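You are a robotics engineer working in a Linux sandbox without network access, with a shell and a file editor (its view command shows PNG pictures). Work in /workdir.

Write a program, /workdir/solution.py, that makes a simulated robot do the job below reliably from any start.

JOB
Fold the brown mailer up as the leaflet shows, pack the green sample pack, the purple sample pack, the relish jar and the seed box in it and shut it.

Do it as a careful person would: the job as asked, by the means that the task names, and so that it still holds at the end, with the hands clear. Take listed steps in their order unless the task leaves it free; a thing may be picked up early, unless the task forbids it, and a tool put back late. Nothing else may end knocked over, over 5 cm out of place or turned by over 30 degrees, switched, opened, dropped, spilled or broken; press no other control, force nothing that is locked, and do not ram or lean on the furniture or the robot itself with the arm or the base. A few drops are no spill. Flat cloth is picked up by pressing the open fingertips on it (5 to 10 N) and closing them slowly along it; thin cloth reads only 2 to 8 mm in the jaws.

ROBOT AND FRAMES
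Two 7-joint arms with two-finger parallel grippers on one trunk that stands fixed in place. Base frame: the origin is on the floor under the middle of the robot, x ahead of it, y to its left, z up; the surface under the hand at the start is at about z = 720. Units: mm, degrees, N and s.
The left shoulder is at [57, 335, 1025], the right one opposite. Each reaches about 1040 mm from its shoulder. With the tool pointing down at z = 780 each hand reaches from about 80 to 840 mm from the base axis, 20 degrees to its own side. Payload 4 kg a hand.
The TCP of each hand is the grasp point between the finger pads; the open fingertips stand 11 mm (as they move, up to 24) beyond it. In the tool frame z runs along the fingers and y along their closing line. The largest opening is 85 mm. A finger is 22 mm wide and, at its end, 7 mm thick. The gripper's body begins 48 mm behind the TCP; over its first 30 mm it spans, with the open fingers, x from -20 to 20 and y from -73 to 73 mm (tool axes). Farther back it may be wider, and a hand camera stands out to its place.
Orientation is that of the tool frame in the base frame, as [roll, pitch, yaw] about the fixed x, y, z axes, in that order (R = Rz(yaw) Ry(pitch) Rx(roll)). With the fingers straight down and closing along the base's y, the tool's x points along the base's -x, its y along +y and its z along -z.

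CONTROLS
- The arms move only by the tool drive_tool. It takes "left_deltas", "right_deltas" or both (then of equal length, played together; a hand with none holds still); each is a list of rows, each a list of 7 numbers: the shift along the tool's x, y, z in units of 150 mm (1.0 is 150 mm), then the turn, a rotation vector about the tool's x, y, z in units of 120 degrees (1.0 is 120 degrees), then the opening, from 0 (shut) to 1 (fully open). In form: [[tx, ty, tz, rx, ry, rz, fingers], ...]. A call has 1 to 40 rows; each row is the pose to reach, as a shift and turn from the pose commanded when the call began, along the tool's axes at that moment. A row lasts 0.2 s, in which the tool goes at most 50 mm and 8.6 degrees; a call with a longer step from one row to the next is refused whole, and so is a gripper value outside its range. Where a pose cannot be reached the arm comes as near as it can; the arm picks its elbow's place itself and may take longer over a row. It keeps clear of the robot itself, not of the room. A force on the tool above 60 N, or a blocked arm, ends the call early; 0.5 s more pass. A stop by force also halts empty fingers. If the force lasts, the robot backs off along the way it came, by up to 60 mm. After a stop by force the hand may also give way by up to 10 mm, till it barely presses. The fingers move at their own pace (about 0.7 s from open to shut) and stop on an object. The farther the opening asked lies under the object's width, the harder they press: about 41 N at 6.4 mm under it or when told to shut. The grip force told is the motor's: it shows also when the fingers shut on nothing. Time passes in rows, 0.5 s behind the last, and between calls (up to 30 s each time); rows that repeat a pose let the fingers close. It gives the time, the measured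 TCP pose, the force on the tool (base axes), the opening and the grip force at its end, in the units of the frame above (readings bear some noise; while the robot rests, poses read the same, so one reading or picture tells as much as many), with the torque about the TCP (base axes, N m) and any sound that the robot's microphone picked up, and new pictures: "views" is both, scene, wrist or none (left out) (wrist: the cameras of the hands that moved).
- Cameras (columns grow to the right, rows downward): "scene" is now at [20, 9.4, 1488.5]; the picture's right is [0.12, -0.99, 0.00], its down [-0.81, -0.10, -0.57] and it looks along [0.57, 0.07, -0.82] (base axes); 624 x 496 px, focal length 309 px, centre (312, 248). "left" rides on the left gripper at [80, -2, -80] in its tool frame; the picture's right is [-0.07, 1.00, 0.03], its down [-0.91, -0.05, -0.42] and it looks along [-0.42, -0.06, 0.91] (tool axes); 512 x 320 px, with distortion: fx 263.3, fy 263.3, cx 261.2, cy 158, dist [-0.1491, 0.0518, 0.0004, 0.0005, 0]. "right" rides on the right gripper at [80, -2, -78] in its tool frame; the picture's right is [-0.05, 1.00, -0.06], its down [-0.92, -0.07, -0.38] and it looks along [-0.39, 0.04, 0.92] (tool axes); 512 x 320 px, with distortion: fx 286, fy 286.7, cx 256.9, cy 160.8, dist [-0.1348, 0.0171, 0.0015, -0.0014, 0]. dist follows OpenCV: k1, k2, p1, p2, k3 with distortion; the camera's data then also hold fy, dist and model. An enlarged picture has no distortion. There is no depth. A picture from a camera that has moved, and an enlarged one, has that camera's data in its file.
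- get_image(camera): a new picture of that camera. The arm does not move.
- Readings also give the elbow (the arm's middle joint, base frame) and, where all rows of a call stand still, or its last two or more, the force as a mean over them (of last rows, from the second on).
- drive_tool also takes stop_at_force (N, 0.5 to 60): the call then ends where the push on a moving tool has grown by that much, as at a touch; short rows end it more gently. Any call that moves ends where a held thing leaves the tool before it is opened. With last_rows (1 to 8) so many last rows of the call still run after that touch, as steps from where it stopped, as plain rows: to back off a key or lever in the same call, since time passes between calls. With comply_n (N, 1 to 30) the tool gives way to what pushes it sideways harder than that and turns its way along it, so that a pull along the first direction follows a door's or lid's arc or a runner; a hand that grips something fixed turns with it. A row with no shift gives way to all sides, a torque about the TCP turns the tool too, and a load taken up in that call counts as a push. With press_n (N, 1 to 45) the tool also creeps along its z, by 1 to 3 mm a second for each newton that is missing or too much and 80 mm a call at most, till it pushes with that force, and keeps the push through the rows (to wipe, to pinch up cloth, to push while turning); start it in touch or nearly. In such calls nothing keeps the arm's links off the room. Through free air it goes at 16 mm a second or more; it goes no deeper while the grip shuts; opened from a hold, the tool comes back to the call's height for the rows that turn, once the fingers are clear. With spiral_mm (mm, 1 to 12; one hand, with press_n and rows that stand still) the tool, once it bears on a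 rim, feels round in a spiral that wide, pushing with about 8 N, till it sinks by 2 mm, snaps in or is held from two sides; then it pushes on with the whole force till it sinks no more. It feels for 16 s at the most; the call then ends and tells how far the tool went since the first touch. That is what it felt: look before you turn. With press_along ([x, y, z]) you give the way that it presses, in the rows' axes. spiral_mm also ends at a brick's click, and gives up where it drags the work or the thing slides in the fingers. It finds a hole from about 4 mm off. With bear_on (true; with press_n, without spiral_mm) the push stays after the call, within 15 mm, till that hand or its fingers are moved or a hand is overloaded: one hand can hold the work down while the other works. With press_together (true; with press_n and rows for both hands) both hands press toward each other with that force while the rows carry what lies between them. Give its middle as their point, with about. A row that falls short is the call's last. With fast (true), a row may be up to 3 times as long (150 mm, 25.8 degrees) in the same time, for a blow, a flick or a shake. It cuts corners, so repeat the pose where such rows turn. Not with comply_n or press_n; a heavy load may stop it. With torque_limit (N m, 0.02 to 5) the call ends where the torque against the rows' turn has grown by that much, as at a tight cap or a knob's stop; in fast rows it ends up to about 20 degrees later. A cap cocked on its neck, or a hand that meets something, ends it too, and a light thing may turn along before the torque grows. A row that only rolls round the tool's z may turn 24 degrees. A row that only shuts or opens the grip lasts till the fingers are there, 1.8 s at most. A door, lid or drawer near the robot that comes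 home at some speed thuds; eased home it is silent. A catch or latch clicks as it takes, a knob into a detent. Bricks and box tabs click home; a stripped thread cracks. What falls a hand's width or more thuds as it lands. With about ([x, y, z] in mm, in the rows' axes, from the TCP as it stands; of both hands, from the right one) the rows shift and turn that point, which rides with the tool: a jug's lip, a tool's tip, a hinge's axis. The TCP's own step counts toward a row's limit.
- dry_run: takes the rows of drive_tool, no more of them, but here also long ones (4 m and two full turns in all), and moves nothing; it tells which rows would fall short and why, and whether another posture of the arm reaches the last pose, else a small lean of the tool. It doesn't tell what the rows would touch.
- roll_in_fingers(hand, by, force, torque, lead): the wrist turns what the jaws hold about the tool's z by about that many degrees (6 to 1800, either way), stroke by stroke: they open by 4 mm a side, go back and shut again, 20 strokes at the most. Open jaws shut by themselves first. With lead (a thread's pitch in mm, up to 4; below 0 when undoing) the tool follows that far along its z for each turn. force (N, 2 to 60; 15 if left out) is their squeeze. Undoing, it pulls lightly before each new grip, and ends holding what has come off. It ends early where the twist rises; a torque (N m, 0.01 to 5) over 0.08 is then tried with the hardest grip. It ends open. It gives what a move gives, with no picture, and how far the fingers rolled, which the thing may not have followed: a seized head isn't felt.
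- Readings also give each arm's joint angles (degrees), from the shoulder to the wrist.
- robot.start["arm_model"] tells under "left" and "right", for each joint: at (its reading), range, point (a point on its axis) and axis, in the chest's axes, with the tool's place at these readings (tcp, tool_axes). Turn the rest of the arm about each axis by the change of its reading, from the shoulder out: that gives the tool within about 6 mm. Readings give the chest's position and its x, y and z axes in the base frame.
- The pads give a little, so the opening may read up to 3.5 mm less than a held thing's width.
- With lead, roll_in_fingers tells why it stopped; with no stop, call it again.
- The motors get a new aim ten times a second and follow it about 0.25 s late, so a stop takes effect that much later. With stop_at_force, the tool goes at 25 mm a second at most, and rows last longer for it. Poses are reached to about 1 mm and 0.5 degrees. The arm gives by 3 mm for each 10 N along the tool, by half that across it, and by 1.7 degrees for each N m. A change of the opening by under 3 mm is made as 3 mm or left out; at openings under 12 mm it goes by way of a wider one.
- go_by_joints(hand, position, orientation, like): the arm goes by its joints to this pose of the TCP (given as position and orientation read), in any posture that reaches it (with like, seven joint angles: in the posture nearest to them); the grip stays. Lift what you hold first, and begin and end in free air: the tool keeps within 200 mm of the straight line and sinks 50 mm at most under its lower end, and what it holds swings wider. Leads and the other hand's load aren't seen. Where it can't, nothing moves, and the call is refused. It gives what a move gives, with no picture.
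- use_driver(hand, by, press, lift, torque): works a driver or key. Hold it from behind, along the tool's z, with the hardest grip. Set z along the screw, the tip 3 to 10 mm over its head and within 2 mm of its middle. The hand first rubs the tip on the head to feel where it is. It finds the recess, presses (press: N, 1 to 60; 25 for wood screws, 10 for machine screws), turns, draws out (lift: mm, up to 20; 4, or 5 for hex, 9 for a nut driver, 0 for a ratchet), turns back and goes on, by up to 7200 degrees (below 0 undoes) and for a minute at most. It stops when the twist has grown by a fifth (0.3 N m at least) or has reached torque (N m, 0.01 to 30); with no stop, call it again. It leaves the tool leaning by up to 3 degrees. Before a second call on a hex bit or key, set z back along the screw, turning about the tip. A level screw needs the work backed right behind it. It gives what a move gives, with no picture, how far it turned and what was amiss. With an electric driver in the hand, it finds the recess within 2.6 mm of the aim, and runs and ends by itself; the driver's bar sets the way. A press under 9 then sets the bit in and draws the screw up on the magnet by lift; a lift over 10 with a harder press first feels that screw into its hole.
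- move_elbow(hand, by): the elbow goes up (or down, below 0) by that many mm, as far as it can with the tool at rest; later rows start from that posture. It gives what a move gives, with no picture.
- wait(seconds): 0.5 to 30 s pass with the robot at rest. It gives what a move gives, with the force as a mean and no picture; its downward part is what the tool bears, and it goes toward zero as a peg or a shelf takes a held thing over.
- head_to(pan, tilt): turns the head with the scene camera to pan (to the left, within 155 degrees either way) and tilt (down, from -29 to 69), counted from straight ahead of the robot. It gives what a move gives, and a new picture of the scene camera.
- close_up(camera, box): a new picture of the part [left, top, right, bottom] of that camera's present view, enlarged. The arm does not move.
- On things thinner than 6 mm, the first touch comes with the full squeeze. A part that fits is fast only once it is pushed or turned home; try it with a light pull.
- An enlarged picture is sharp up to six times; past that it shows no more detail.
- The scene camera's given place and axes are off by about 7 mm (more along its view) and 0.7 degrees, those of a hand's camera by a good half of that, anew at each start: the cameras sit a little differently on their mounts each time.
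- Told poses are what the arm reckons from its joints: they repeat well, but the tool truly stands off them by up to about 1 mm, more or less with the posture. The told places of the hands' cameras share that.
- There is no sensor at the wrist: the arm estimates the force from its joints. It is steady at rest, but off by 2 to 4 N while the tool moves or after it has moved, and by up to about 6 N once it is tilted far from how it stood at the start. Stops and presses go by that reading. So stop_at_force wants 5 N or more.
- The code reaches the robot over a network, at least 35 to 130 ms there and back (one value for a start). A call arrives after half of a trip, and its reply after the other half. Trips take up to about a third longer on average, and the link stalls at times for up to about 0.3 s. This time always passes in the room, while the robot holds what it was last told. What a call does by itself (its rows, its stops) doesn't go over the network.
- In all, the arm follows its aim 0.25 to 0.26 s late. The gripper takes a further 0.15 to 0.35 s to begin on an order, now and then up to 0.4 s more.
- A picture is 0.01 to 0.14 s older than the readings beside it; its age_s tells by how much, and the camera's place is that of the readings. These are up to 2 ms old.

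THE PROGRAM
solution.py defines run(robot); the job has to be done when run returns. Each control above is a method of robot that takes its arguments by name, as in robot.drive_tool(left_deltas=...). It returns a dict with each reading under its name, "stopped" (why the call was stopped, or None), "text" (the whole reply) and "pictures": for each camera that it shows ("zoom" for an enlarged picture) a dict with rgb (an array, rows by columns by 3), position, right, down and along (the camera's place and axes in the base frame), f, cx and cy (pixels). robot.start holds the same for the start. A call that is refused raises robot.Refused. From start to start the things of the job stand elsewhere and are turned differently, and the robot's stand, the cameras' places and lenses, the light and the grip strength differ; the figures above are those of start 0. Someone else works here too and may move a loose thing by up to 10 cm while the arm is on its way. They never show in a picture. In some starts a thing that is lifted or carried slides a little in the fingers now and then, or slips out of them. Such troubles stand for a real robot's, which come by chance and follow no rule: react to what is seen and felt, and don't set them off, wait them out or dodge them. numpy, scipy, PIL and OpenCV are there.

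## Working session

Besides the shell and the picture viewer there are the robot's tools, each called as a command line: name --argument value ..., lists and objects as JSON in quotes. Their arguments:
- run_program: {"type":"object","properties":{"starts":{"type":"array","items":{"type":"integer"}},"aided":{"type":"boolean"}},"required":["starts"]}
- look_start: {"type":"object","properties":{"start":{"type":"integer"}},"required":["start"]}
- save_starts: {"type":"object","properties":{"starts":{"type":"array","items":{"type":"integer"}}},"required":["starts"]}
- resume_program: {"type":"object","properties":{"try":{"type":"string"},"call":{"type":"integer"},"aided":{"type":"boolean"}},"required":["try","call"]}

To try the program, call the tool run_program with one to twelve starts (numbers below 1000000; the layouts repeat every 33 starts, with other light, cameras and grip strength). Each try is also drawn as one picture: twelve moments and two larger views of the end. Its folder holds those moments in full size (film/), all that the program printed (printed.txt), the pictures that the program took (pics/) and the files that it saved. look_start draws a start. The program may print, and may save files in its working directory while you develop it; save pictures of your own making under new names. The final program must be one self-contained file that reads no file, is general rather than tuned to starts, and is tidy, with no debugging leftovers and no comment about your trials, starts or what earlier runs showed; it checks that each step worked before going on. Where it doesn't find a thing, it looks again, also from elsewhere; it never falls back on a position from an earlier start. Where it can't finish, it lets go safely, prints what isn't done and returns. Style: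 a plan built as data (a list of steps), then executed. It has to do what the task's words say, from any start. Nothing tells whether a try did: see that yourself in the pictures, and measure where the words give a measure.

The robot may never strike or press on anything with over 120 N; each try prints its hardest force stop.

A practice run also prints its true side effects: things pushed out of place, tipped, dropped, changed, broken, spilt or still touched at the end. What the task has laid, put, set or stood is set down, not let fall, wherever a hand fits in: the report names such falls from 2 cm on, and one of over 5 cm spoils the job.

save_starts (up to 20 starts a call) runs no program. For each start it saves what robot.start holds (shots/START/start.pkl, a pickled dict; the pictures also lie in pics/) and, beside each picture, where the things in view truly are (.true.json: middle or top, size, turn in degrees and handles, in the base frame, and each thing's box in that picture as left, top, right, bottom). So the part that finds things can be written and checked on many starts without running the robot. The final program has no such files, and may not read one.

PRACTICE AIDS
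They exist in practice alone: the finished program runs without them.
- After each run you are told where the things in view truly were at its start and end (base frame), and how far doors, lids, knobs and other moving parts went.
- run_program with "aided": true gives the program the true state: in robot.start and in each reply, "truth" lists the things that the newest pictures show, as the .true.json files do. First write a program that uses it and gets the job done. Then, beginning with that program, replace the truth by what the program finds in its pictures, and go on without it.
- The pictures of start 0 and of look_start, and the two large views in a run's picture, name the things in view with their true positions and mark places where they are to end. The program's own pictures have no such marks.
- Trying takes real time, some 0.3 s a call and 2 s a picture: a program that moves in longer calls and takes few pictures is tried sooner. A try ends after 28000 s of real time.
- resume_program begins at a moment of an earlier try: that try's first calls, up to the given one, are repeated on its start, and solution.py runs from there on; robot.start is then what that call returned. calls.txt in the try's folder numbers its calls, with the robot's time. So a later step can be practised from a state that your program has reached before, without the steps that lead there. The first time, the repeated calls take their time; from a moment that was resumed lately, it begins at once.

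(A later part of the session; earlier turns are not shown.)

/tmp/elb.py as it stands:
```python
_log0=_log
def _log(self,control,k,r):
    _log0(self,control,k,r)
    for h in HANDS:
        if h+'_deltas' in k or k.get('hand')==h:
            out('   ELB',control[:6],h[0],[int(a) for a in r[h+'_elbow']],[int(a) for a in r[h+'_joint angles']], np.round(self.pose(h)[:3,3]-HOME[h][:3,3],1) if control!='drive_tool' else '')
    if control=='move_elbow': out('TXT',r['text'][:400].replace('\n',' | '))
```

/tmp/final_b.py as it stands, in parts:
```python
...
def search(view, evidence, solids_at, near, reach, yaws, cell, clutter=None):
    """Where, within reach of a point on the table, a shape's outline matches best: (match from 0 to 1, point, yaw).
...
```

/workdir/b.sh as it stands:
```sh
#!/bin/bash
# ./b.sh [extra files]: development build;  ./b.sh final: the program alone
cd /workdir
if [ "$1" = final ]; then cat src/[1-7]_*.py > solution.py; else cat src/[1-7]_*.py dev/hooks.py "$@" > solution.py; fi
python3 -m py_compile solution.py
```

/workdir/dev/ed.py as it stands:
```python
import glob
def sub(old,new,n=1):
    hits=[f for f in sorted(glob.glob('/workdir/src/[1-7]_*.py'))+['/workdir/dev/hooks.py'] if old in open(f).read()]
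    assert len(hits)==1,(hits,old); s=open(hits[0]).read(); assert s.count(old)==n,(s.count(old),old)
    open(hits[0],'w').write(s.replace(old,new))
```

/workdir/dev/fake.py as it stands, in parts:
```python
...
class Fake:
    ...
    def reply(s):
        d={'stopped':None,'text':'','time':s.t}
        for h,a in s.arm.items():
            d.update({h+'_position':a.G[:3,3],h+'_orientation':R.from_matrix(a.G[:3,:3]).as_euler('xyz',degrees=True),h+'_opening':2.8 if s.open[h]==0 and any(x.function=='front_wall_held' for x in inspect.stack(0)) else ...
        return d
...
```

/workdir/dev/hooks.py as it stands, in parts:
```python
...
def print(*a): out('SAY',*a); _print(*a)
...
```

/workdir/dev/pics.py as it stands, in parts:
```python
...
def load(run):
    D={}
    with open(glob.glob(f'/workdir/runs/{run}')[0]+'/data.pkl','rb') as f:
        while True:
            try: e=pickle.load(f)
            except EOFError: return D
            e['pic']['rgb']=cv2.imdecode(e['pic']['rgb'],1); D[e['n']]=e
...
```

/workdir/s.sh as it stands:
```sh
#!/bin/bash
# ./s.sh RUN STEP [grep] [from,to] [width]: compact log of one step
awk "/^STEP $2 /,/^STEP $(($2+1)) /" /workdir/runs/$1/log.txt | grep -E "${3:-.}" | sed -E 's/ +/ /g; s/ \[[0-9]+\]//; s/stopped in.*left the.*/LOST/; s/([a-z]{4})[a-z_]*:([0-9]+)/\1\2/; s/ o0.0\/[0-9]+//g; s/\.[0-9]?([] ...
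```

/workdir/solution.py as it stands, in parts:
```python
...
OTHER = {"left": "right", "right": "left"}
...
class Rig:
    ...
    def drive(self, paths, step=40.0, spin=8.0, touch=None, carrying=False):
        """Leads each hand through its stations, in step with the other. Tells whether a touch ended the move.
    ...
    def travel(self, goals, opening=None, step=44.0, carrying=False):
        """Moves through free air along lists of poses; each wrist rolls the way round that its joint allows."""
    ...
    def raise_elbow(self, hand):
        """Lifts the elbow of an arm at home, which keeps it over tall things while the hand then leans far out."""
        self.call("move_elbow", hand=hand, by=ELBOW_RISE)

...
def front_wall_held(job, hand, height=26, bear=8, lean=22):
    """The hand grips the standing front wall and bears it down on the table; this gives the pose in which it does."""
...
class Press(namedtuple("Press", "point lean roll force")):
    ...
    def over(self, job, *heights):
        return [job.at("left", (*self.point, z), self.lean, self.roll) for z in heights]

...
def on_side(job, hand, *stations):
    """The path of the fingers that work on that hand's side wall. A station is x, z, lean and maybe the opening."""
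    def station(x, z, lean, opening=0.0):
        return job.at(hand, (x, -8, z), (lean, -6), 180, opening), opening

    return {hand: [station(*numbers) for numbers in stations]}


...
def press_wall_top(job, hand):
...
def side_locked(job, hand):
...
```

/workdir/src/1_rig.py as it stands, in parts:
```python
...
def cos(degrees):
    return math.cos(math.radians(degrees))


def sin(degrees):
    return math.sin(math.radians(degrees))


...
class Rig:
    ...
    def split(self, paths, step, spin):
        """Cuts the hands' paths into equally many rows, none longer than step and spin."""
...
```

```bash
cd /workdir && ./s.sh 058_start1985 17 . 1,45 150
```

```text
STEP 17 #323 roll the right inner wall in
 #324 call1644 l[-41 -61 25] F[2 -1 -1] o26.1/0 bW=89
ARM False [ 402 356 1269] [ 443 153 1033] [440 -9 741]
 #325 call1644 l[-42 -55 26 ] F[2 0 -1] o2.6/18 M=502,-53,716y-91t0
ARM False [ 403 358 1267] [ 448 153 1034] [446 -8 742]
 #326 call1644 l[-41 -55 25] F[-2 -4 16] o3.3/17 
ARM False [ 403 358 1267] [ 448 153 1033] [446 -9 741]
 #327 call1644 r[112 125 121] F[1 -3 0] 
 #328 call1644 r[112 44 122] F[-1 2 0] M=501,-53,718y-91t2 RlidWg=12 fW=91
 #329 call1644 r[195 84 122] F[0 -3 2] M=501,-53,716y-91t0 RlidWg=1 bW=91
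 #330 call1644 r[234 -8 45 ] F[1 -2 1] LiW=87
 #331 call1644 r[103 -8 69] F[1 -1 2] M=503,-52,716y-91t0 RiW=20 RWt=3 fW=90 RoW=89 RfE=93
 #332 call1644 r[88 -7 60] F[3 -4 20] M=504,-52,716y-90t0 RWt=89 RiW=18 RoW=91 RfE=105 RbE=106
 #333 call1644 RWt=90
 #334 call1644 r[169 -7 85] F[-2 -1 -1] RiW=20 RWt=50 RlidWg=4 RoW=50
 #335 call1644 r[111 124 122] F[-1 -1 1] bW=88 LlidWg=1
 #336 call1644 r[116 49 125] F[2 7 6] M=499,-55,719y-93t3 RlidWg=3 fW=91 RiW=21 RbE=92
 #337 call1644 r[194 84 122] F[0 0 -2] M=501,-54,717y-92t1 RlidWg=4 bW=90
 #338 call1644 r[150 -7 89] F[-1 -2 0] o55.1/0 
 #339 call1644 r[77 -6 49] F[1 1 1] o55.1/1 M=502,-54,716y-92t0 RWt=61 RiW=28 RoW=91 RfE=94 fW=90
 #340 call1644 r[88 -7 27] F[2 0 7] o38.9/2 RWt=99 RiW=49
 #341 call1644 r[93 -8 28] F[-1 2 4] o30.7/5 RiW=59 RoW=90 RfE=90 RbE=90
 #342 call1644 r[96 -8 29] F[-3 1 1] o25.7/5 RWt=82 RiW=83
 #343 call1644 r[100 -8 30] F[1 -1 3] o16.5/16 RWt=69 RiW=112
 #344 call1644 r[100 -8 29] F[-1 -3 1] o16.8/5 M=502,-54,716y-91t0 RWt=79 RiW=102
 #345 call1644 r[104 -7 14] F[-4 0 3] o18.8/1 M=502,-56,716y-92t0 RiW=98 RWt=82 heard: click, click
 #346 call1644 r[94 -8 14] F[0 -1 1] o30.4/0 RiW=97
 #347 call1644 r[95 -15 78] F[0 1 -1] o30.4/0 
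 #348 call1644 r[95 -8 72] F[0 0 0] 
 #349 call1644 r[88 -7 54] F[-6 -2 19] RWt=95 RiW=85
 #350 call1644 r[94 -8 70] F[0 -1 -1] M=502,-58,716y-92t0 RWt=94 RiW=86
 #351 call1644 r[110 -24 110] F[-2 -1 -1] M=502,-57,716y-92t0
 #352 call1644 l[-42 -56 25] F[1 -1 1] o3.3/18 M=501,-52,717y-91t0
ARM False [ 403 359 1267] [ 448 154 1034] [446 -8 742]
 #353 call1644 l[-42 -56 26] F[1 -1 0] o26.1/0 M=501,-52,716y-91t0
ARM False [ 403 359 1267] [ 448 154 1034] [446 -8 742]
 #354 call1644 l[-41 -106 130] F[2 0 -3] o26.1/0 lid=0 tuck=32
ARM False [ 332 383 1342] [ 398 154 1138] [395 -8 846]
 #355 call1644 l[-380 -105 350] F[-1 0 0] o26.1/0 r[279 -97 351 ] F[0 1 0] 
ARM True [ 122 479 1414] [ 400 332 1400] [ 401 330 1066]
 #358 call1644 pic110 
 LOC [-0 0 -0] edge0.99 RoW=90(90)
SAY The mailer is folded, packed and shut.
```

```bash
cd /workdir && for r in runs/0{49,5[0-9]}_*; do [ -f $r/log.txt ] && grep -E "press_wall_top" $r/log.txt | sed -E 's/ +/ /g' | awk -v r=${r#runs/} 'NR%4==2{print r,$4,$5,$6,$7,$8,$9}' ; done | tr -d '[]' | awk '{printf "%s %s %.0f F%s,%s | ", substr($1,1,3) "_" substr($1,10), $2,$4,substr($5,2),$7; if (NR%4==0) print ""}'; cat dev/rolls.py
```

```text
052_0 l-94.9 61 F-4,34 | 052_0 r93.8 61 F6,36 | 052_14 l-94.1 61 F-4,32 | 052_14 r93.1 60 F4,31 | 
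052_18 l-93.7 61 F-3, | 052_18 r95.1 62 F7,37 | 052_2 l-94.3 61 F-6,33 | 052_2 r93.8 61 F4,38 | 
052_20 l-88. 55 F5,20 | 052_20 r93.3 61 F6,34 | 052_25 l-92.5 61 F-3,33 | 052_25 r94. 60 F3,30 | 
052_28 l-93.4 61 F-5,30 | 052_28 r93.9 61 F6,34 | 052_29 l-93.9 61 F-5,34 | 052_29 r93.6 61 F4, | 
052_30 l-93.5 61 F-6,31 | 052_30 r93.2 61 F5,35 | 052_31 l-93.1 61 F-2,31 | 052_31 r95.3 61 F5,36 | 
052_32 l-91.6 61 F-4,33 | 052_32 r93.6 60 F4,35 | 052_7 l-93. 61 F-3,32 | 052_7 r93.1 62 F3,35 | 
052_7 r88.1 55 F-6,22 | import re,glob,sys
for d in sorted(glob.glob('/workdir/runs/'+sys.argv[1])):
    st={}; o=[]
    for l in open(d+'/log.txt'):
        if l.startswith(' LOC'): continue
        st.update(re.findall(r' (\w+)=(-?[\d.]+)',l))
        m=re.search(r'(seat_tabs|press_wall_top|crease_wall_top):\d+ ([lr])\[.*?\] F\[ ?(-?\d+) +(-?\d+) +(-?\d+)\] o([\d.]+)/(\d+)',l)
        if m:
            s=m[2].upper(); a=f"{st.get(s+'Wt')}+{st.get(s+'iW')}"
            if m[1][0]=='c':
                if int(m[5])>8: o.append(f"\n {s} iron {a}")
            elif 17.5<float(m[6])<19.5 or int(m[5])>8 or 'click' in l: o.append(f"{a}"+(f"o{m[6]}" if 5<float(m[6])<20 else '')+f"F{m[3]},{m[5]}"+'*'*l.count('click'))
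    print(d.split('/')[-1],*o)
```

```bash
cd /workdir && cat > dev/press.py <<'E'
import re,glob,sys,pickle,numpy as np,math
for d in sorted(sum((glob.glob('/workdir/runs/'+g) for g in sys.argv[1:]),[])):
    S={}
    try:
        with open(d+'/states.pkl','rb') as f:
            while True:
                e=pickle.load(f); S[e[0]]=e[2]['M']
    except (EOFError,FileNotFoundError): pass
    M=None; o=[]; step=None; prev=None
    for l in open(d+'/log.txt'):
        m=re.match(r'STEP (\d+) .*roll the',l)
        if l.startswith('STEP'): step=int(m[1]) if m else None; n=0
        if l.startswith(' LOC'): step=None
        Mb=M
        m=re.search(r' M=(-?\d+),(-?\d+),\d+y(-?\d+)',l)
        if m: M=[float(x) for x in m.groups()]
        m=re.search(r':\d+ ([lr])\[(.*?)\] F\[(.*?)\] o([\d.]+)',l)
        if m and step:
            p=np.array(m[2].split(),float); F=np.array(m[3].split(),float)
            if prev is not None and abs(prev[2]-72)<1.5 and abs(abs(prev[0])-96)<4 and p[2]<65:
                def tr(p,M):
                    w=S[step][:3,:3]@p+S[step][:3,3]; a=math.radians(M[2]); return abs((w[:2]-M[:2])@[math.cos(a),math.sin(a)])
                o.append(f"{m[1]} before {tr(prev,Mb):.1f} after {tr(p,M):.1f} z{p[2]:.0f} F{F[2]:.0f}")
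            prev=p
    print(d.split('/')[-1],*o,sep=' | ')
E
python3 dev/press.py '049*' '052*' '056*' '058*' '060*'
```

```text
049_start1 | l before 93.1 after 91.1 z61 F37 | r before 95.3 after 92.0 z61 F37
049_start10 | l before 93.9 after 91.4 z61 F33 | r before 93.2 after 90.8 z61 F33
049_start11 | l before 93.0 after 91.0 z61 F33
049_start12 | l before 95.2 after 94.6 z61 F34 | r before 93.3 after 91.7 z61 F36
049_start13 | l before 93.9 after 92.6 z61 F32 | r before 92.7 after 91.3 z61 F34
049_start14 | l before 94.2 after 92.6 z63 F35 | r before 93.9 after 92.1 z60 F33
049_start15 | l before 92.4 after 90.6 z61 F32 | r before 94.8 after 93.2 z61 F36
049_start16 | l before 91.0 after 83.8 z55 F20 | r before 94.1 after 93.1 z62 F37
049_start19 | l before 94.9 after 92.8 z61 F33 | r before 93.8 after 92.4 z61 F37
049_start21 | l before 95.0 after 93.4 z61 F34 | r before 92.7 after 91.1 z61 F32
049_start22 | l before 94.1 after 92.7 z60 F34 | r before 93.5 after 92.2 z60 F39
049_start5 | l before 94.3 after 93.8 z61 F32 | r before 94.4 after 92.4 z61 F32
052_start0 | l before 95.0 after 94.3 z61 F34 | r before 94.8 after 93.2 z61 F36
052_start14 | l before 93.0 after 91.5 z61 F32 | r before 91.7 after 91.4 z60 F31
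052_start18 | l before 94.5 after 93.5 z61 F34 | r before 93.7 after 92.8 z62 F37
052_start2 | l before 92.6 after 91.7 z61 F33 | r before 92.1 after 90.8 z61 F38
052_start20 | l before 91.4 after 84.5 z55 F20 | r before 93.1 after 91.4 z61 F34
052_start25 | l before 94.3 after 92.4 z61 F33 | r before 92.2 after 91.0 z60 F30
052_start28 | l before 94.3 after 93.0 z61 F30 | r before 91.3 after 90.3 z61 F34
052_start29 | l before 92.6 after 91.4 z61 F34 | r before 93.8 after 92.0 z61 F37
052_start30 | l before 92.6 after 91.8 z61 F31 | r before 92.1 after 90.4 z61 F35
052_start31 | l before 96.1 after 94.1 z61 F31 | r before 93.7 after 93.1 z61 F36
052_start32 | l before 93.9 after 91.8 z61 F33 | r before 91.9 after 90.8 z60 F35
052_start7 | l before 94.5 after 92.1 z61 F32 | r before 90.9 after 89.1 z62 F35
056_start32
058_start1985 | l before 91.8 after 90.1 z61 F32 | r before 90.8 after 84.1 z54 F19
060_start1985 | l before 94.9 after 93.0 z61 F29 | r before 90.3 after 86.6 z57 F26
```

```bash
cd /workdir && python3 - <<'E'
import sys; sys.path.insert(0,'dev')
from ed import sub
sub('''def press_wall_top(job, hand):
    rig = job.rig
    rig.drive(on_side(job, hand, (95, 72, 0)))
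''','''def press_wall_top(job, hand, x=97.5):
    """Presses the rolled side home, a little outward of its place, where seating the tabs has drawn it."""
    rig = job.rig
    rig.drive(on_side(job, hand, (x, 72, 0)))
''')
sub('''(95, 44 - job.retries, 0)), step=4)
    rig.drive(on_side(job, hand, (95, 70, 0)), step=6)''','''(x, 44 - job.retries, 0)), step=4)
    rig.drive(on_side(job, hand, (x, 70, 0)), step=6)''')
sub('''    rig, clicks = job.rig, job.rig.clicks
    rig.raise_elbow(hand)
''','''    rig = job.rig
    rig.raise_elbow(hand)
''')
sub('''        press_wall_top(job, hand)
        if rig.clicks > clicks:
            job.locked.add(hand)
''','''        press_wall_top(job, hand)
''')
sub('''def side_locked(job, hand):
''','''def side_locked(job, hand):
    """A side is fast if its tabs were heard to click and its outer wall stays upright."""
    if job.rig.heard_click():
        job.locked.add(hand)
''')
sub('''self.robot, self.reading, self.clicks = robot, robot.start, 0''','''self.robot, self.reading, self.clicked = robot, robot.start, False''')
sub('''        self.clicks += sum(line.count("click") for line in reply["text"].splitlines() if line.startswith("heard"))
        return reply
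''','''        self.clicked |= any(line.startswith("heard") and "click" in line for line in reply["text"].splitlines())
        return reply

    def heard_click(self):
        """Whether something has clicked since this was last asked."""
        clicked, self.clicked = self.clicked, False
        return clicked
''')
sub('''    with front_wall_held(job, OTHER[hand]):
        for end, back in''','''    job.rig.raise_elbow(hand)
    with front_wall_held(job, OTHER[hand]):
        for end, back in''')
sub('''    rig.travel({"left": press.over(job, 100, 14),
''','''    rig.raise_elbow("left")
    rig.travel({"left": press.over(job, 100, 14),
''')
E
grep -n "clicks" src/*; grep -n "ARM\|BOT" runs/058_start1985/log.txt | grep -v "ARM" | head; tail -25 runs/058_start1985/solution.py; python3 dev/res.py 058_start1985 10 17 /tmp/elb.py
```

```text
3:BOTTLE [307. 499. 849.] -2.0 0
451:BOTTLE [327. 467. 849.] -9.0 0
_carry=carry_out
def carry_out(job,step):
    if not _J: _J.append(job)
    _seen['step']=step.what
    out(f"STEP {PLAN.index(step)} #{_n[1]} [{job.rig.reading['time']:.0f}] {step.what}")
    with open('states.pkl','ab') as fh: pickle.dump((PLAN.index(step),_n[1],dict(M=job.M,angles=job.angles,mounts=job.mounts,locked=job.locked,work_spot=job.work_spot,near_spot=job.near_spot),{n:tuple(t) for n,t in job.things.items()},job.map and dict(room=job.map.room.clip(0,120).astype('u1'),clutter=job.map.clutter.astype('i2')),step.what),fh)
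    try: return _carry(job,step)
    except Exception: out('CRASH',traceback.format_exc()); raise

del PLAN[18:]
_l0=_log
def _log(self,control,k,r):
    _l0(self,control,k,r)
    for t in r.get('truth') or []:
        if t['name']=='spray bottle':
            v=str(np.round(t['centre']))
            if v!=_seen.get('bottle'): out('BOTTLE',v,t['yaw'],t['tilt'])
            _seen['bottle']=v; _seen['bn']=_n[1]
    if 'left_deltas' in k: out('ARM',_seen.get('bn')==_n[1],np.round(r['left_elbow']),np.round(apply(self.pose('left'),-310*Z)),np.round(self.tip('left')))
_d0=Rig.drive
def drive(self,*a,**k):
    r=_d0(self,*a,**k)
    if any(w in _seen.get('step','') for w in ('right ears','side wall','left inner')): self.call('close_up',camera='scene',box=[0,200,200,400])
    return r
Rig.drive=drive
resume 058_start1985 call 116
```

resume_program --try "058_start1985" --call 116 --aided true

```text
start 1985: the program ran to its end; ended at 594 s after 176 calls; force stops 0; side effects: none; picture: runs/061_start1985/film.png
truly, at the start (base frame, mm): brown mailer middle [664.0, 113.0, 716.0], turned 115.0 degrees; sample pack middle [411.0, -167.0, 731.0], turned 42.0 degrees; brown mailer inside top [661.0, 111.0, 717.0], turned 115.0 degrees; sample pack middle [476.0, 320.0, 731.0], turned 130.0 degrees; relish jar middle [661.0, 426.0, 733.0], turned 81.0 degrees; seed box middle [544.0, -177.0, 723.0], turned -3.0 degrees; brown mailer left lid wing middle [557.0, -58.0, 716.0], turned to 0.0 degrees (shut 90.0, open 0.0); brown mailer right back ear middle [537.0, 185.0, 716.0], turned to 0.0 degrees (shut 90.0, open 0.0); brown mailer right inner wall middle [582.0, 286.0, 716.0], turned to 0.0 degrees (shut 90.0, open 0.0); brown mailer left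 back ear middle [640.0, -31.0, 716.0], turned to 0.0 degrees (shut 90.0, open 0.0); brown mailer right wall top middle [596.0, 258.0, 716.0], turned to 0.0 degrees (shut 90.0, open 0.0); brown mailer tuck flap middle [439.0, 6.0, 716.0], turned to -0.0 degrees (shut 90.0, open 0.0); brown mailer right lid wing middle [464.0, 138.0, 716.0], turned to 0.0 degrees (shut 90.0, open 0.0); brown mailer right outer wall middle [610.0, 228.0, 716.0], turned to -0.0 degrees (shut 90.0, open 0.0); brown mailer lid middle [511.0, 40.0, 716.0], turned to -0.0 degrees (shut 90.0, open 0.0); spray bottle middle [307.0, 499.0, 849.0], turned -2.0 degrees
truly, at the end (base frame, mm): brown mailer middle [505.0, -55.0, 716.0], turned -90.0 degrees; sample pack middle [286.0, 214.0, 731.0], turned 60.0 degrees; brown mailer inside top [509.0, -55.0, 717.0], turned -90.0 degrees; sample pack middle [419.0, 306.0, 731.0], turned 180.0 degrees; relish jar middle [661.0, 426.0, 733.0], turned 81.0 degrees; seed box middle [329.0, 290.0, 723.0], turned -30.0 degrees; spray bottle middle [307.0, 499.0, 849.0], turned -2.0 degrees; brown mailer right lid wing middle [559.0, -164.0, 830.0], turned to 3.9 degrees (shut 90.0, open 0.0); brown mailer tuck flap middle [547.0, -55.0, 905.0], turned to 33.3 degrees (shut 90.0, open 0.0); brown mailer right wall top middle [504.0, -150.0, 774.0], turned to 92.8 degrees (shut 90.0, open 0.0); brown mailer right front ear middle [473.0, -150.0, 744.0], turned to 89.5 degrees (shut 90.0, open 0.0); brown mailer right outer wall middle [504.0, -153.0, 745.0], turned to 89.5 degrees (shut 90.0, open 0.0); brown mailer right inner wall middle [504.0, -146.0, 745.0], turned to 86.5 degrees (shut 90.0, open 0.0); brown mailer lid middle [562.0, -55.0, 829.0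], turned to 0.4 degrees (shut 90.0, open 0.0); brown mailer right back ear middle [536.0, -150.0, 744.0], turned to 89.5 degrees (shut 90.0, open 0.0); brown mailer left lid wing middle [562.0, 53.0, 830.0], turned to 1.4 degrees (shut 90.0, open 0.0)
truly, parts that move: brown mailer left lid wing turns from 90 (shut) to 0 (open) degrees: 0 at the start, -0.2 to 9.6 on the way, 1.4 at the end; brown mailer right back ear turns from 90 (shut) to 0 (open) degrees: 0 at the start, -44.5 to 157 on the way, 89.5 at the end; brown mailer right inner wall turns from 90 (shut) to 0 (open) degrees: 0 at the start, 0 to 109.8 on the way, 86.5 at the end; brown mailer left back ear turns from 90 (shut) to 0 (open) degrees: 0 at the start, -44.5 to 154.4 on the way, 89.5 at the end; brown mailer right wall top turns from 90 (shut) to 0 (open) degrees: 0 at the start, 0 to 98.6 on the way, 92.8 at the end; brown mailer tuck flap turns from 90 (shut) to 0 (open) degrees: -0 at the start, -0 to 71.6 on the way, 33.3 at the end; brown mailer right lid wing turns from 90 (shut) to 0 (open) degrees: 0 at the start, -0.6 to 11.3 on the way, 3.9 at the end; brown mailer right outer wall turns from 90 (shut) to 0 (open) degrees: -0 at the start, -0.1 to 91 on the way, 89.5 at the end
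```

```bash
cd /workdir && python3 dev/press.py '061*'; grep -E "STEP|SAY|LOC" runs/061_start1985/log.txt | cut -c1-110; awk '/^STEP 10/,/^STEP 11/' runs/061_start1985/log.txt | grep "ELB.* l " | sed -E 's/ +/ /g; s/, /,/g'| cut -c5-70;  awk '/^STEP 12/,/^STEP 13/' runs/061_start1985/log.txt | grep "ELB.* l " | sed -E 's/ +/ /g; s/, /,/g'| cut -c5-70; awk '/^STEP 13/,/^STEP 14/' runs/061_start1985/log.txt | grep "ELB.* r " | sed -E 's/ +/ /g; s/, /,/g'| cut -c5-70; echo OLD;  awk '/^STEP 10/,/^STEP 13/' runs/058_start1985/log.txt | grep "ARM\|STEP" | sed -E 's/ +/ /g' | cut -c1-30
```

```text
061_start1985 | l before 98.7 after 96.6 z61 F30 | r before 94.8 after 92.8 z60 F34
STEP 10 #118 [222] raise the back wall
 LOC [0.4 1.3 0.1] edge0.95 bW=90(90) LbE=-21(-19) RbE=-20(-19)
STEP 11 #133 [274] slide the mailer back
 LOC [-0.4  1.6  0. ] edge0.95
STEP 12 #143 [289] fold the left ears in
 LOC [-0.5  0.9 -0.2] edge0.94 LbE=102(91) LfE=94(93) bW=77(78) fW=90(90)
STEP 13 #162 [338] fold the right ears in
 LOC [-0.2  1.  -0.1] edge0.91 RbE=105(93) RfE=97(93) bW=77(77) fW=90(90)
STEP 14 #181 [387] raise the left side wall
 LOC [-0.2  0.8 -0. ] edge0.93 LoW=43(41) LiW=30(31) bW=77(77)
STEP 15 #199 [422] raise the right side wall
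 LOC [ 0.2  1.1 -0.2] edge0.96 RoW=41(41) RiW=32(31) bW=77(77)
STEP 16 #217 [458] roll the left inner wall in
 LOC [ 0.1  1.9 -0.5] edge0.97 LoW=91(90)
STEP 17 #255 [527] roll the right inner wall in
 LOC [-0.   1.  -0.5] edge0.99 RoW=91(90)
 move_e l [94,387,1440] [-52,9,-60,92,8,82,100] [ 0.1 -0.2 0.2]
 drive_ l [375,564,1174] [-35,69,-51,124,29,6,149] 
 drive_ l [378,566,1163] [-35,71,-50,124,31,4,149] 
 drive_ l [330,571,1238] [-40,60,-63,124,23,15,146] 
 drive_ l [93,386,1441] [-51,9,-59,92,8,82,100] 
 go_by_ l [123,477,1414] [-62,23,-88,92,23,87,83] [0.2 0.1 0.2]
 move_e l [95,389,1440] [-52,10,-61,92,8,82,100] [ 0.2 -0.4 0.3]
 drive_ l [416,514,1152] [-26,73,-55,93,25,22,117] 
 drive_ l [419,408,1230] [-11,61,-38,115,22,-16,109] 
 drive_ l [359,519,1253] [-31,57,-56,105,29,33,119] 
 drive_ l [377,384,1296] [-8,50,-42,121,45,11,115] 
 drive_ l [408,375,1257] [-6,57,-47,105,42,23,120] 
 drive_ l [359,518,1254] [-30,57,-56,105,28,33,119] 
 drive_ l [92,386,1440] [-52,9,-61,93,8,81,100] 
 go_by_ l [121,476,1415] [-63,23,-88,93,23,86,83] [-0.6 0.1 -0.8]
 move_e r [94,-388,1440] [-51,9,-60,92,8,82,100] [ 0.6 0.3 -0.6]
 drive_ r [370,-587,1145] [-38,74,-57,93,22,29,129] 
 drive_ r [381,-534,1204] [-31,65,-46,118,24,-8,122] 
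 drive_ r [310,-586,1247] [-44,58,-58,104,26,40,132] 
 drive_ r [348,-490,1286] [-27,52,-48,125,45,15,129] 
 drive_ r [382,-466,1257] [-21,57,-50,111,42,24,130] 
 drive_ r [310,-586,1245] [-44,59,-58,104,26,40,132] 
 drive_ r [92,-385,1441] [-51,9,-59,93,8,82,101] 
 go_by_ r [121,-475,1415] [-63,22,-87,92,22,86,83] [0.2 0. 0.1]
OLD
STEP 10 #116 [221] raise the b
ARM False [ 369. 593. 1136.] [
ARM False [ 373. 590. 1133.] [
ARM False [ 335. 613. 1172.] [
ARM True [ 120. 475. 1416.] [ 
STEP 11 #130 [270] slide the m
STEP 12 #140 [285] fold the le
ARM False [ 415. 542. 1105.] [
ARM False [ 411. 366. 1254.] [
ARM False [ 369. 569. 1183.] [
ARM False [ 405. 449. 1235.] [
ARM False [ 433. 424. 1196.] [
ARM False [ 368. 562. 1194.] [
ARM True [ 121. 473. 1416.] [ 
STEP 13 #158 [331] fold the ri
```

```bash
cd /workdir && ./b.sh final && cp solution.py keep/final_c.py && diff keep/final_b.py solution.py; awk 'length>120' solution.py | wc -l; python3 -m pyflakes solution.py 2>&1 | head
```

```text
133c133
< HOME_JOINTS = [-45, 30, -70, 100, 30, 85, 65]
---
> HOME_JOINTS, ELBOW_RISE = [-45, 30, -70, 100, 30, 85, 65], 100
153c153
<         self.robot, self.reading, self.clicks = robot, robot.start, 0
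---
>         self.robot, self.reading, self.clicked = robot, robot.start, False
176c176
<         self.clicks += sum(line.count("click") for line in reply["text"].splitlines() if line.startswith("heard"))
---
>         self.clicked |= any(line.startswith("heard") and "click" in line for line in reply["text"].splitlines())
178a179,183
>     def heard_click(self):
>         """Whether something has clicked since this was last asked."""
>         clicked, self.clicked = self.clicked, False
>         return clicked
> 
256a262,265
>     def raise_elbow(self, hand):
>         """Lifts the elbow of an arm at home, which keeps it over tall things while the hand then leans far out."""
>         self.call("move_elbow", hand=hand, by=ELBOW_RISE)
> 
1018a1028
>     rig.raise_elbow("left")
1042a1053
>     job.rig.raise_elbow(hand)
1134c1145,1146
< def press_wall_top(job, hand):
---
> def press_wall_top(job, hand, x=97.5):
>     """Presses the rolled side home, a little outward of its place, where seating the tabs has drawn it."""
1136c1148
<     rig.drive(on_side(job, hand, (95, 72, 0)))
---
>     rig.drive(on_side(job, hand, (x, 72, 0)))
1139,1140c1151,1152
<     rig.drive(on_side(job, hand, (95, 44 - job.retries, 0)), step=4)
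<     rig.drive(on_side(job, hand, (95, 70, 0)), step=6)
---
>     rig.drive(on_side(job, hand, (x, 44 - job.retries, 0)), step=4)
>     rig.drive(on_side(job, hand, (x, 70, 0)), step=6)
1148c1160,1161
<     rig, clicks = job.rig, job.rig.clicks
---
>     rig = job.rig
>     rig.raise_elbow(hand)
1161,1162d1173
<         if rig.clicks > clicks:
<             job.locked.add(hand)
1500a1512,1514
>     """A side is fast if its tabs were heard to click and its outer wall stays upright."""
>     if job.rig.heard_click():
>         job.locked.add(hand)
0
python3.13: No module named pyflakes
```

run_program --starts '[2973,2975,2977,2990,2991,2993,2994,2996,2997,2999,3000,3002]'

```text
start 2973: the program ran to its end; ended at 893 s after 439 calls; force stops 0; side effects: none; picture: runs/062_start2973/film.png
truly, at the start (base frame, mm): brown mailer middle [596.0, -29.0, 719.0], turned -174.0 degrees; sample pack middle [815.0, 280.0, 733.0], turned 85.0 degrees; brown mailer inside top [596.0, -33.0, 720.0], turned -174.0 degrees; sample pack middle [541.0, 276.0, 733.0], turned -25.0 degrees; relish jar middle [848.0, -78.0, 736.0], turned -27.0 degrees; seed box middle [727.0, -333.0, 726.0], turned 26.0 degrees; brown mailer right lid wing middle [505.0, -209.0, 719.0], turned to 0.0 degrees (shut 90.0, open 0.0); brown mailer right back ear middle [485.0, -124.0, 719.0], turned to 0.0 degrees (shut 90.0, open 0.0); brown mailer lid middle [613.0, -197.0, 719.0], turned to -0.0 degrees (shut 90.0, open 0.0); brown mailer back wall middle [605.0, -114.0, 719.0], turned to -0.0 degrees (shut 90.0, open 0.0); brown mailer right outer wall middle [469.0, -41.0, 719.0], turned to -0.0 degrees (shut 90.0, open 0.0); brown mailer right wall top middle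 [437.0, -44.0, 719.0], turned to 0.0 degrees (shut 90.0, open 0.0); brown mailer tuck flap middle [621.0, -277.0, 719.0], turned to -0.0 degrees (shut 90.0, open 0.0); brown mailer right inner wall middle [405.0, -48.0, 719.0], turned to 0.0 degrees (shut 90.0, open 0.0); brown mailer left lid wing middle [721.0, -187.0, 719.0], turned to 0.0 degrees (shut 90.0, open 0.0); spray bottle middle [416.0, 438.0, 852.0], turned -115.0 degrees
truly, at the end (base frame, mm): brown mailer middle [515.0, -42.0, 719.0], turned -89.0 degrees; sample pack middle [532.0, 14.0, 736.0], turned 90.0 degrees; brown mailer inside top [519.0, -42.0, 720.0], turned -89.0 degrees; sample pack middle [532.0, -98.0, 736.0], turned -90.0 degrees; seed box middle [491.0, -41.0, 729.0], turned -180.0 degrees; spray bottle middle [416.0, 438.0, 852.0], turned -115.0 degrees; brown mailer right wall top middle [516.0, -137.0, 777.0], turned to 92.7 degrees (shut 90.0, open 0.0); brown mailer right front ear middle [484.0, -137.0, 747.0], turned to 89.5 degrees (shut 90.0, open 0.0); brown mailer right outer wall middle [516.0, -140.0, 748.0], turned to 89.5 degrees (shut 90.0, open 0.0); brown mailer right lid wing middle [517.0, -125.0, 754.0], turned to 98.9 degrees (shut 90.0, open 0.0); brown mailer right inner wall middle [516.0, -133.0, 748.0], turned to 86.6 degrees (shut 90.0, open 0.0); brown mailer right back ear middle [547.0, -136.0, 746.0], turned to 89.5 degrees (shut 90.0, open 0.0); brown mailer left wall top middle [514.0, 54.0, 777.0], turned to 90.4 degrees (shut 90.0, open 0.0); brown mailer lid middle [516.0, -42.0, 775.0], turned to 91.5 degrees (shut 90.0, open 0.0); brown mailer left front ear middle [483.0, 53.0, 747.0], turned to 89.5 degrees (shut 90.0, open 0.0)
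truly, parts that move: brown mailer right lid wing turns from 90 (shut) to 0 (open) degrees: 0 at the start, -0.4 to 167.2 on the way, 98.9 at the end; brown mailer right back ear turns from 90 (shut) to 0 (open) degrees: 0 at the start, -43.9 to 154 on the way, 89.5 at the end; brown mailer lid turns from 90 (shut) to 0 (open) degrees: -0 at the start, -4 to 91.5 on the way, 91.5 at the end; brown mailer back wall turns from 90 (shut) to 0 (open) degrees: -0 at the start, -0 to 152.4 on the way, 90.9 at the end; brown mailer right outer wall turns from 90 (shut) to 0 (open) degrees: -0 at the start, -0.1 to 90.8 on the way, 89.5 at the end; brown mailer right wall top turns from 90 (shut) to 0 (open) degrees: 0 at the start, 0 to 98.8 on the way, 92.7 at the end; brown mailer tuck flap turns from 90 (shut) to 0 (open) degrees: -0 at the start, -0 to 102.7 on the way, 88 at the end; brown mailer right inner wall turns from 90 (shut) to 0 (open) degrees: 0 at the start, 0 to 109.9 on the way, 86.6 at the end
Trying to raise the back wall: stopped in row 21 (left hand): the arm was blocked; the commanded pose is now the measured one
Trying to raise the back wall: stopped in row 21 (left hand): the arm was blocked; the commanded pose is now the measured one
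The mailer is folded, packed and shut.

start 2975: the program ran to its end; ended at 869 s after 408 calls; force stops 0; side effects: none; picture: runs/062_start2975/film.png
truly, at the start (base frame, mm): brown mailer middle [664.0, 113.0, 716.0], turned 115.0 degrees; sample pack middle [411.0, -166.0, 731.0], turned 42.0 degrees; brown mailer inside top [661.0, 112.0, 717.0], turned 115.0 degrees; sample pack middle [476.0, 320.0, 731.0], turned 131.0 degrees; relish jar middle [661.0, 426.0, 733.0], turned 81.0 degrees; seed box middle [544.0, -177.0, 723.0], turned -3.0 degrees; brown mailer tuck flap middle [439.0, 6.0, 716.0], turned to -0.0 degrees (shut 90.0, open 0.0); brown mailer right back ear middle [537.0, 185.0, 716.0], turned to 0.0 degrees (shut 90.0, open 0.0); brown mailer right inner wall middle [582.0, 286.0, 716.0], turned to 0.0 degrees (shut 90.0, open 0.0); brown mailer left lid wing middle [557.0, -58.0, 716.0], turned to 0.0 degrees (shut 90.0, open 0.0); brown mailer right wall top middle [596.0, 258.0, 716.0], turned to 0.0 degrees (shut 90.0, open 0.0); brown mailer right lid wing middle [464.0, 138.0, 716.0], turned to 0.0 degrees (shut 90.0, open 0.0); brown mailer right outer wall middle [610.0, 229.0, 716.0], turned to -0.0 degrees (shut 90.0, open 0.0); brown mailer lid middle [511.0, 41.0, 716.0], turned to -0.0 degrees (shut 90.0, open 0.0); spray bottle middle [307.0, 499.0, 849.0], turned -2.0 degrees; brown mailer left back ear middle [640.0, -31.0, 716.0], turned to 0.0 degrees (shut 90.0, open 0.0)
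truly, at the end (base frame, mm): brown mailer middle [507.0, 31.0, 716.0], turned -90.0 degrees; brown mailer inside top [511.0, 31.0, 717.0], turned -90.0 degrees; sample pack middle [524.0, -24.0, 734.0], turned 90.0 degrees; relish jar middle [537.0, 32.0, 736.0], turned 21.0 degrees; spray bottle middle [307.0, 499.0, 849.0], turned -2.0 degrees; brown mailer left wall top middle [507.0, 126.0, 774.0], turned to 90.3 degrees (shut 90.0, open 0.0); brown mailer left outer wall middle [507.0, 130.0, 745.0], turned to 89.5 degrees (shut 90.0, open 0.0); brown mailer left lid wing middle [507.0, 115.0, 751.0], turned to 99.0 degrees (shut 90.0, open 0.0); brown mailer left inner wall middle [507.0, 122.0, 745.0], turned to 89.0 degrees (shut 90.0, open 0.0); brown mailer left back ear middle [538.0, 126.0, 743.0], turned to 89.5 degrees (shut 90.0, open 0.0); brown mailer right wall top middle [507.0, -64.0, 774.0], turned to 91.4 degrees (shut 90.0, open 0.0); brown mailer right front ear middle [475.0, -64.0, 744.0], turned to 89.5 degrees (shut 90.0, open 0.0); brown mailer right outer wall middle [507.0, -67.0, 745.0], turned to 89.5 degrees (shut 90.0, open 0.0); brown mailer lid middle [508.0, 31.0, 772.0], turned to 91.5 degrees (shut 90.0, open 0.0)
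truly, parts that move: brown mailer tuck flap turns from 90 (shut) to 0 (open) degrees: -0 at the start, -0 to 103.4 on the way, 88 at the end; brown mailer right back ear turns from 90 (shut) to 0 (open) degrees: 0 at the start, -46.1 to 154.6 on the way, 89.5 at the end; brown mailer right inner wall turns from 90 (shut) to 0 (open) degrees: 0 at the start, 0 to 110.5 on the way, 87.9 at the end; brown mailer left lid wing turns from 90 (shut) to 0 (open) degrees: 0 at the start, -0.4 to 167.9 on the way, 99 at the end; brown mailer right wall top turns from 90 (shut) to 0 (open) degrees: 0 at the start, 0 to 98.6 on the way, 91.4 at the end; brown mailer right lid wing turns from 90 (shut) to 0 (open) degrees: 0 at the start, -0.5 to 167.6 on the way, 99.3 at the end; brown mailer right outer wall turns from 90 (shut) to 0 (open) degrees: -0 at the start, -0.1 to 90.5 on the way, 89.5 at the end; brown mailer lid turns from 90 (shut) to 0 (open) degrees: -0 at the start, -4.6 to 91.5 on the way, 91.5 at the end
The mailer is folded, packed and shut.

start 2977: the program ran to its end; ended at 813 s after 385 calls; force stops 0; side effects: none; picture: runs/062_start2977/film.png
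truly, at the start (base frame, mm): brown mailer middle [622.0, -114.0, 727.0], turned 70.0 degrees; sample pack middle [534.0, 317.0, 742.0], turned -105.0 degrees; brown mailer inside top [618.0, -112.0, 728.0], turned 70.0 degrees; sample pack middle [743.0, -341.0, 742.0], turned -3.0 degrees; relish jar middle [755.0, 250.0, 741.0], turned -129.0 degrees; seed box middle [865.0, -277.0, 734.0], turned 146.0 degrees; brown mailer left inner wall middle [555.0, -294.0, 727.0], turned to 0.0 degrees (shut 90.0, open 0.0); brown mailer left wall top middle [566.0, -264.0, 727.0], turned to 0.0 degrees (shut 90.0, open 0.0); brown mailer left outer wall middle [578.0, -233.0, 727.0], turned to -0.0 degrees (shut 90.0, open 0.0); brown mailer left back ear middle [502.0, -197.0, 727.0], turned to 0.0 degrees (shut 90.0, open 0.0); brown mailer left front ear middle [659.0, -256.0, 727.0], turned to -0.0 degrees (shut 90.0, open 0.0); brown mailer left lid wing middle [425.0, -156.0, 727.0], turned to 0.0 degrees (shut 90.0, open 0.0); brown mailer right lid wing middle [500.0, 47.0, 727.0], turned to 0.0 degrees (shut 90.0, open 0.0); brown mailer back wall middle [542.0, -84.0, 727.0], turned to -0.0 degrees (shut 90.0, open 0.0); brown mailer front wall middle [702.0, -144.0, 727.0], turned to 0.0 degrees (shut 90.0, open 0.0); brown mailer right back ear middle [585.0, 28.0, 727.0], turned to 0.0 degrees (shut 90.0, open 0.0)
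truly, at the end (base frame, mm): brown mailer middle [495.0, -29.0, 727.0], turned -91.0 degrees; sample pack middle [516.0, 28.0, 745.0], turned 88.0 degrees; brown mailer inside top [499.0, -29.0, 728.0], turned -91.0 degrees; sample pack middle [515.0, -86.0, 745.0], turned -91.0 degrees; relish jar middle [527.0, -29.0, 744.0], turned -157.0 degrees; seed box middle [473.0, -29.0, 737.0], turned -1.0 degrees; brown mailer right wall top middle [493.0, -124.0, 785.0], turned to 92.6 degrees (shut 90.0, open 0.0); brown mailer right front ear middle [461.0, -123.0, 755.0], turned to 89.5 degrees (shut 90.0, open 0.0); brown mailer right outer wall middle [493.0, -127.0, 756.0], turned to 89.5 degrees (shut 90.0, open 0.0); brown mailer right lid wing middle [494.0, -112.0, 761.0], turned to 99.7 degrees (shut 90.0, open 0.0); brown mailer right inner wall middle [493.0, -120.0, 756.0], turned to 86.7 degrees (shut 90.0, open 0.0); keeper bar middle [520.0, 494.0, 730.0], turned 36.0 degrees; brown mailer right back ear middle [524.0, -125.0, 754.0], turned to 89.5 degrees (shut 90.0, open 0.0); brown mailer left wall top middle [497.0, 66.0, 785.0], turned to 88.7 degrees (shut 90.0, open 0.0); brown mailer left front ear middle [465.0, 67.0, 755.0], turned to 89.5 degrees (shut 90.0, open 0.0); brown mailer left outer wall middle [497.0, 70.0, 756.0], turned to 89.5 degrees (shut 90.0, open 0.0)
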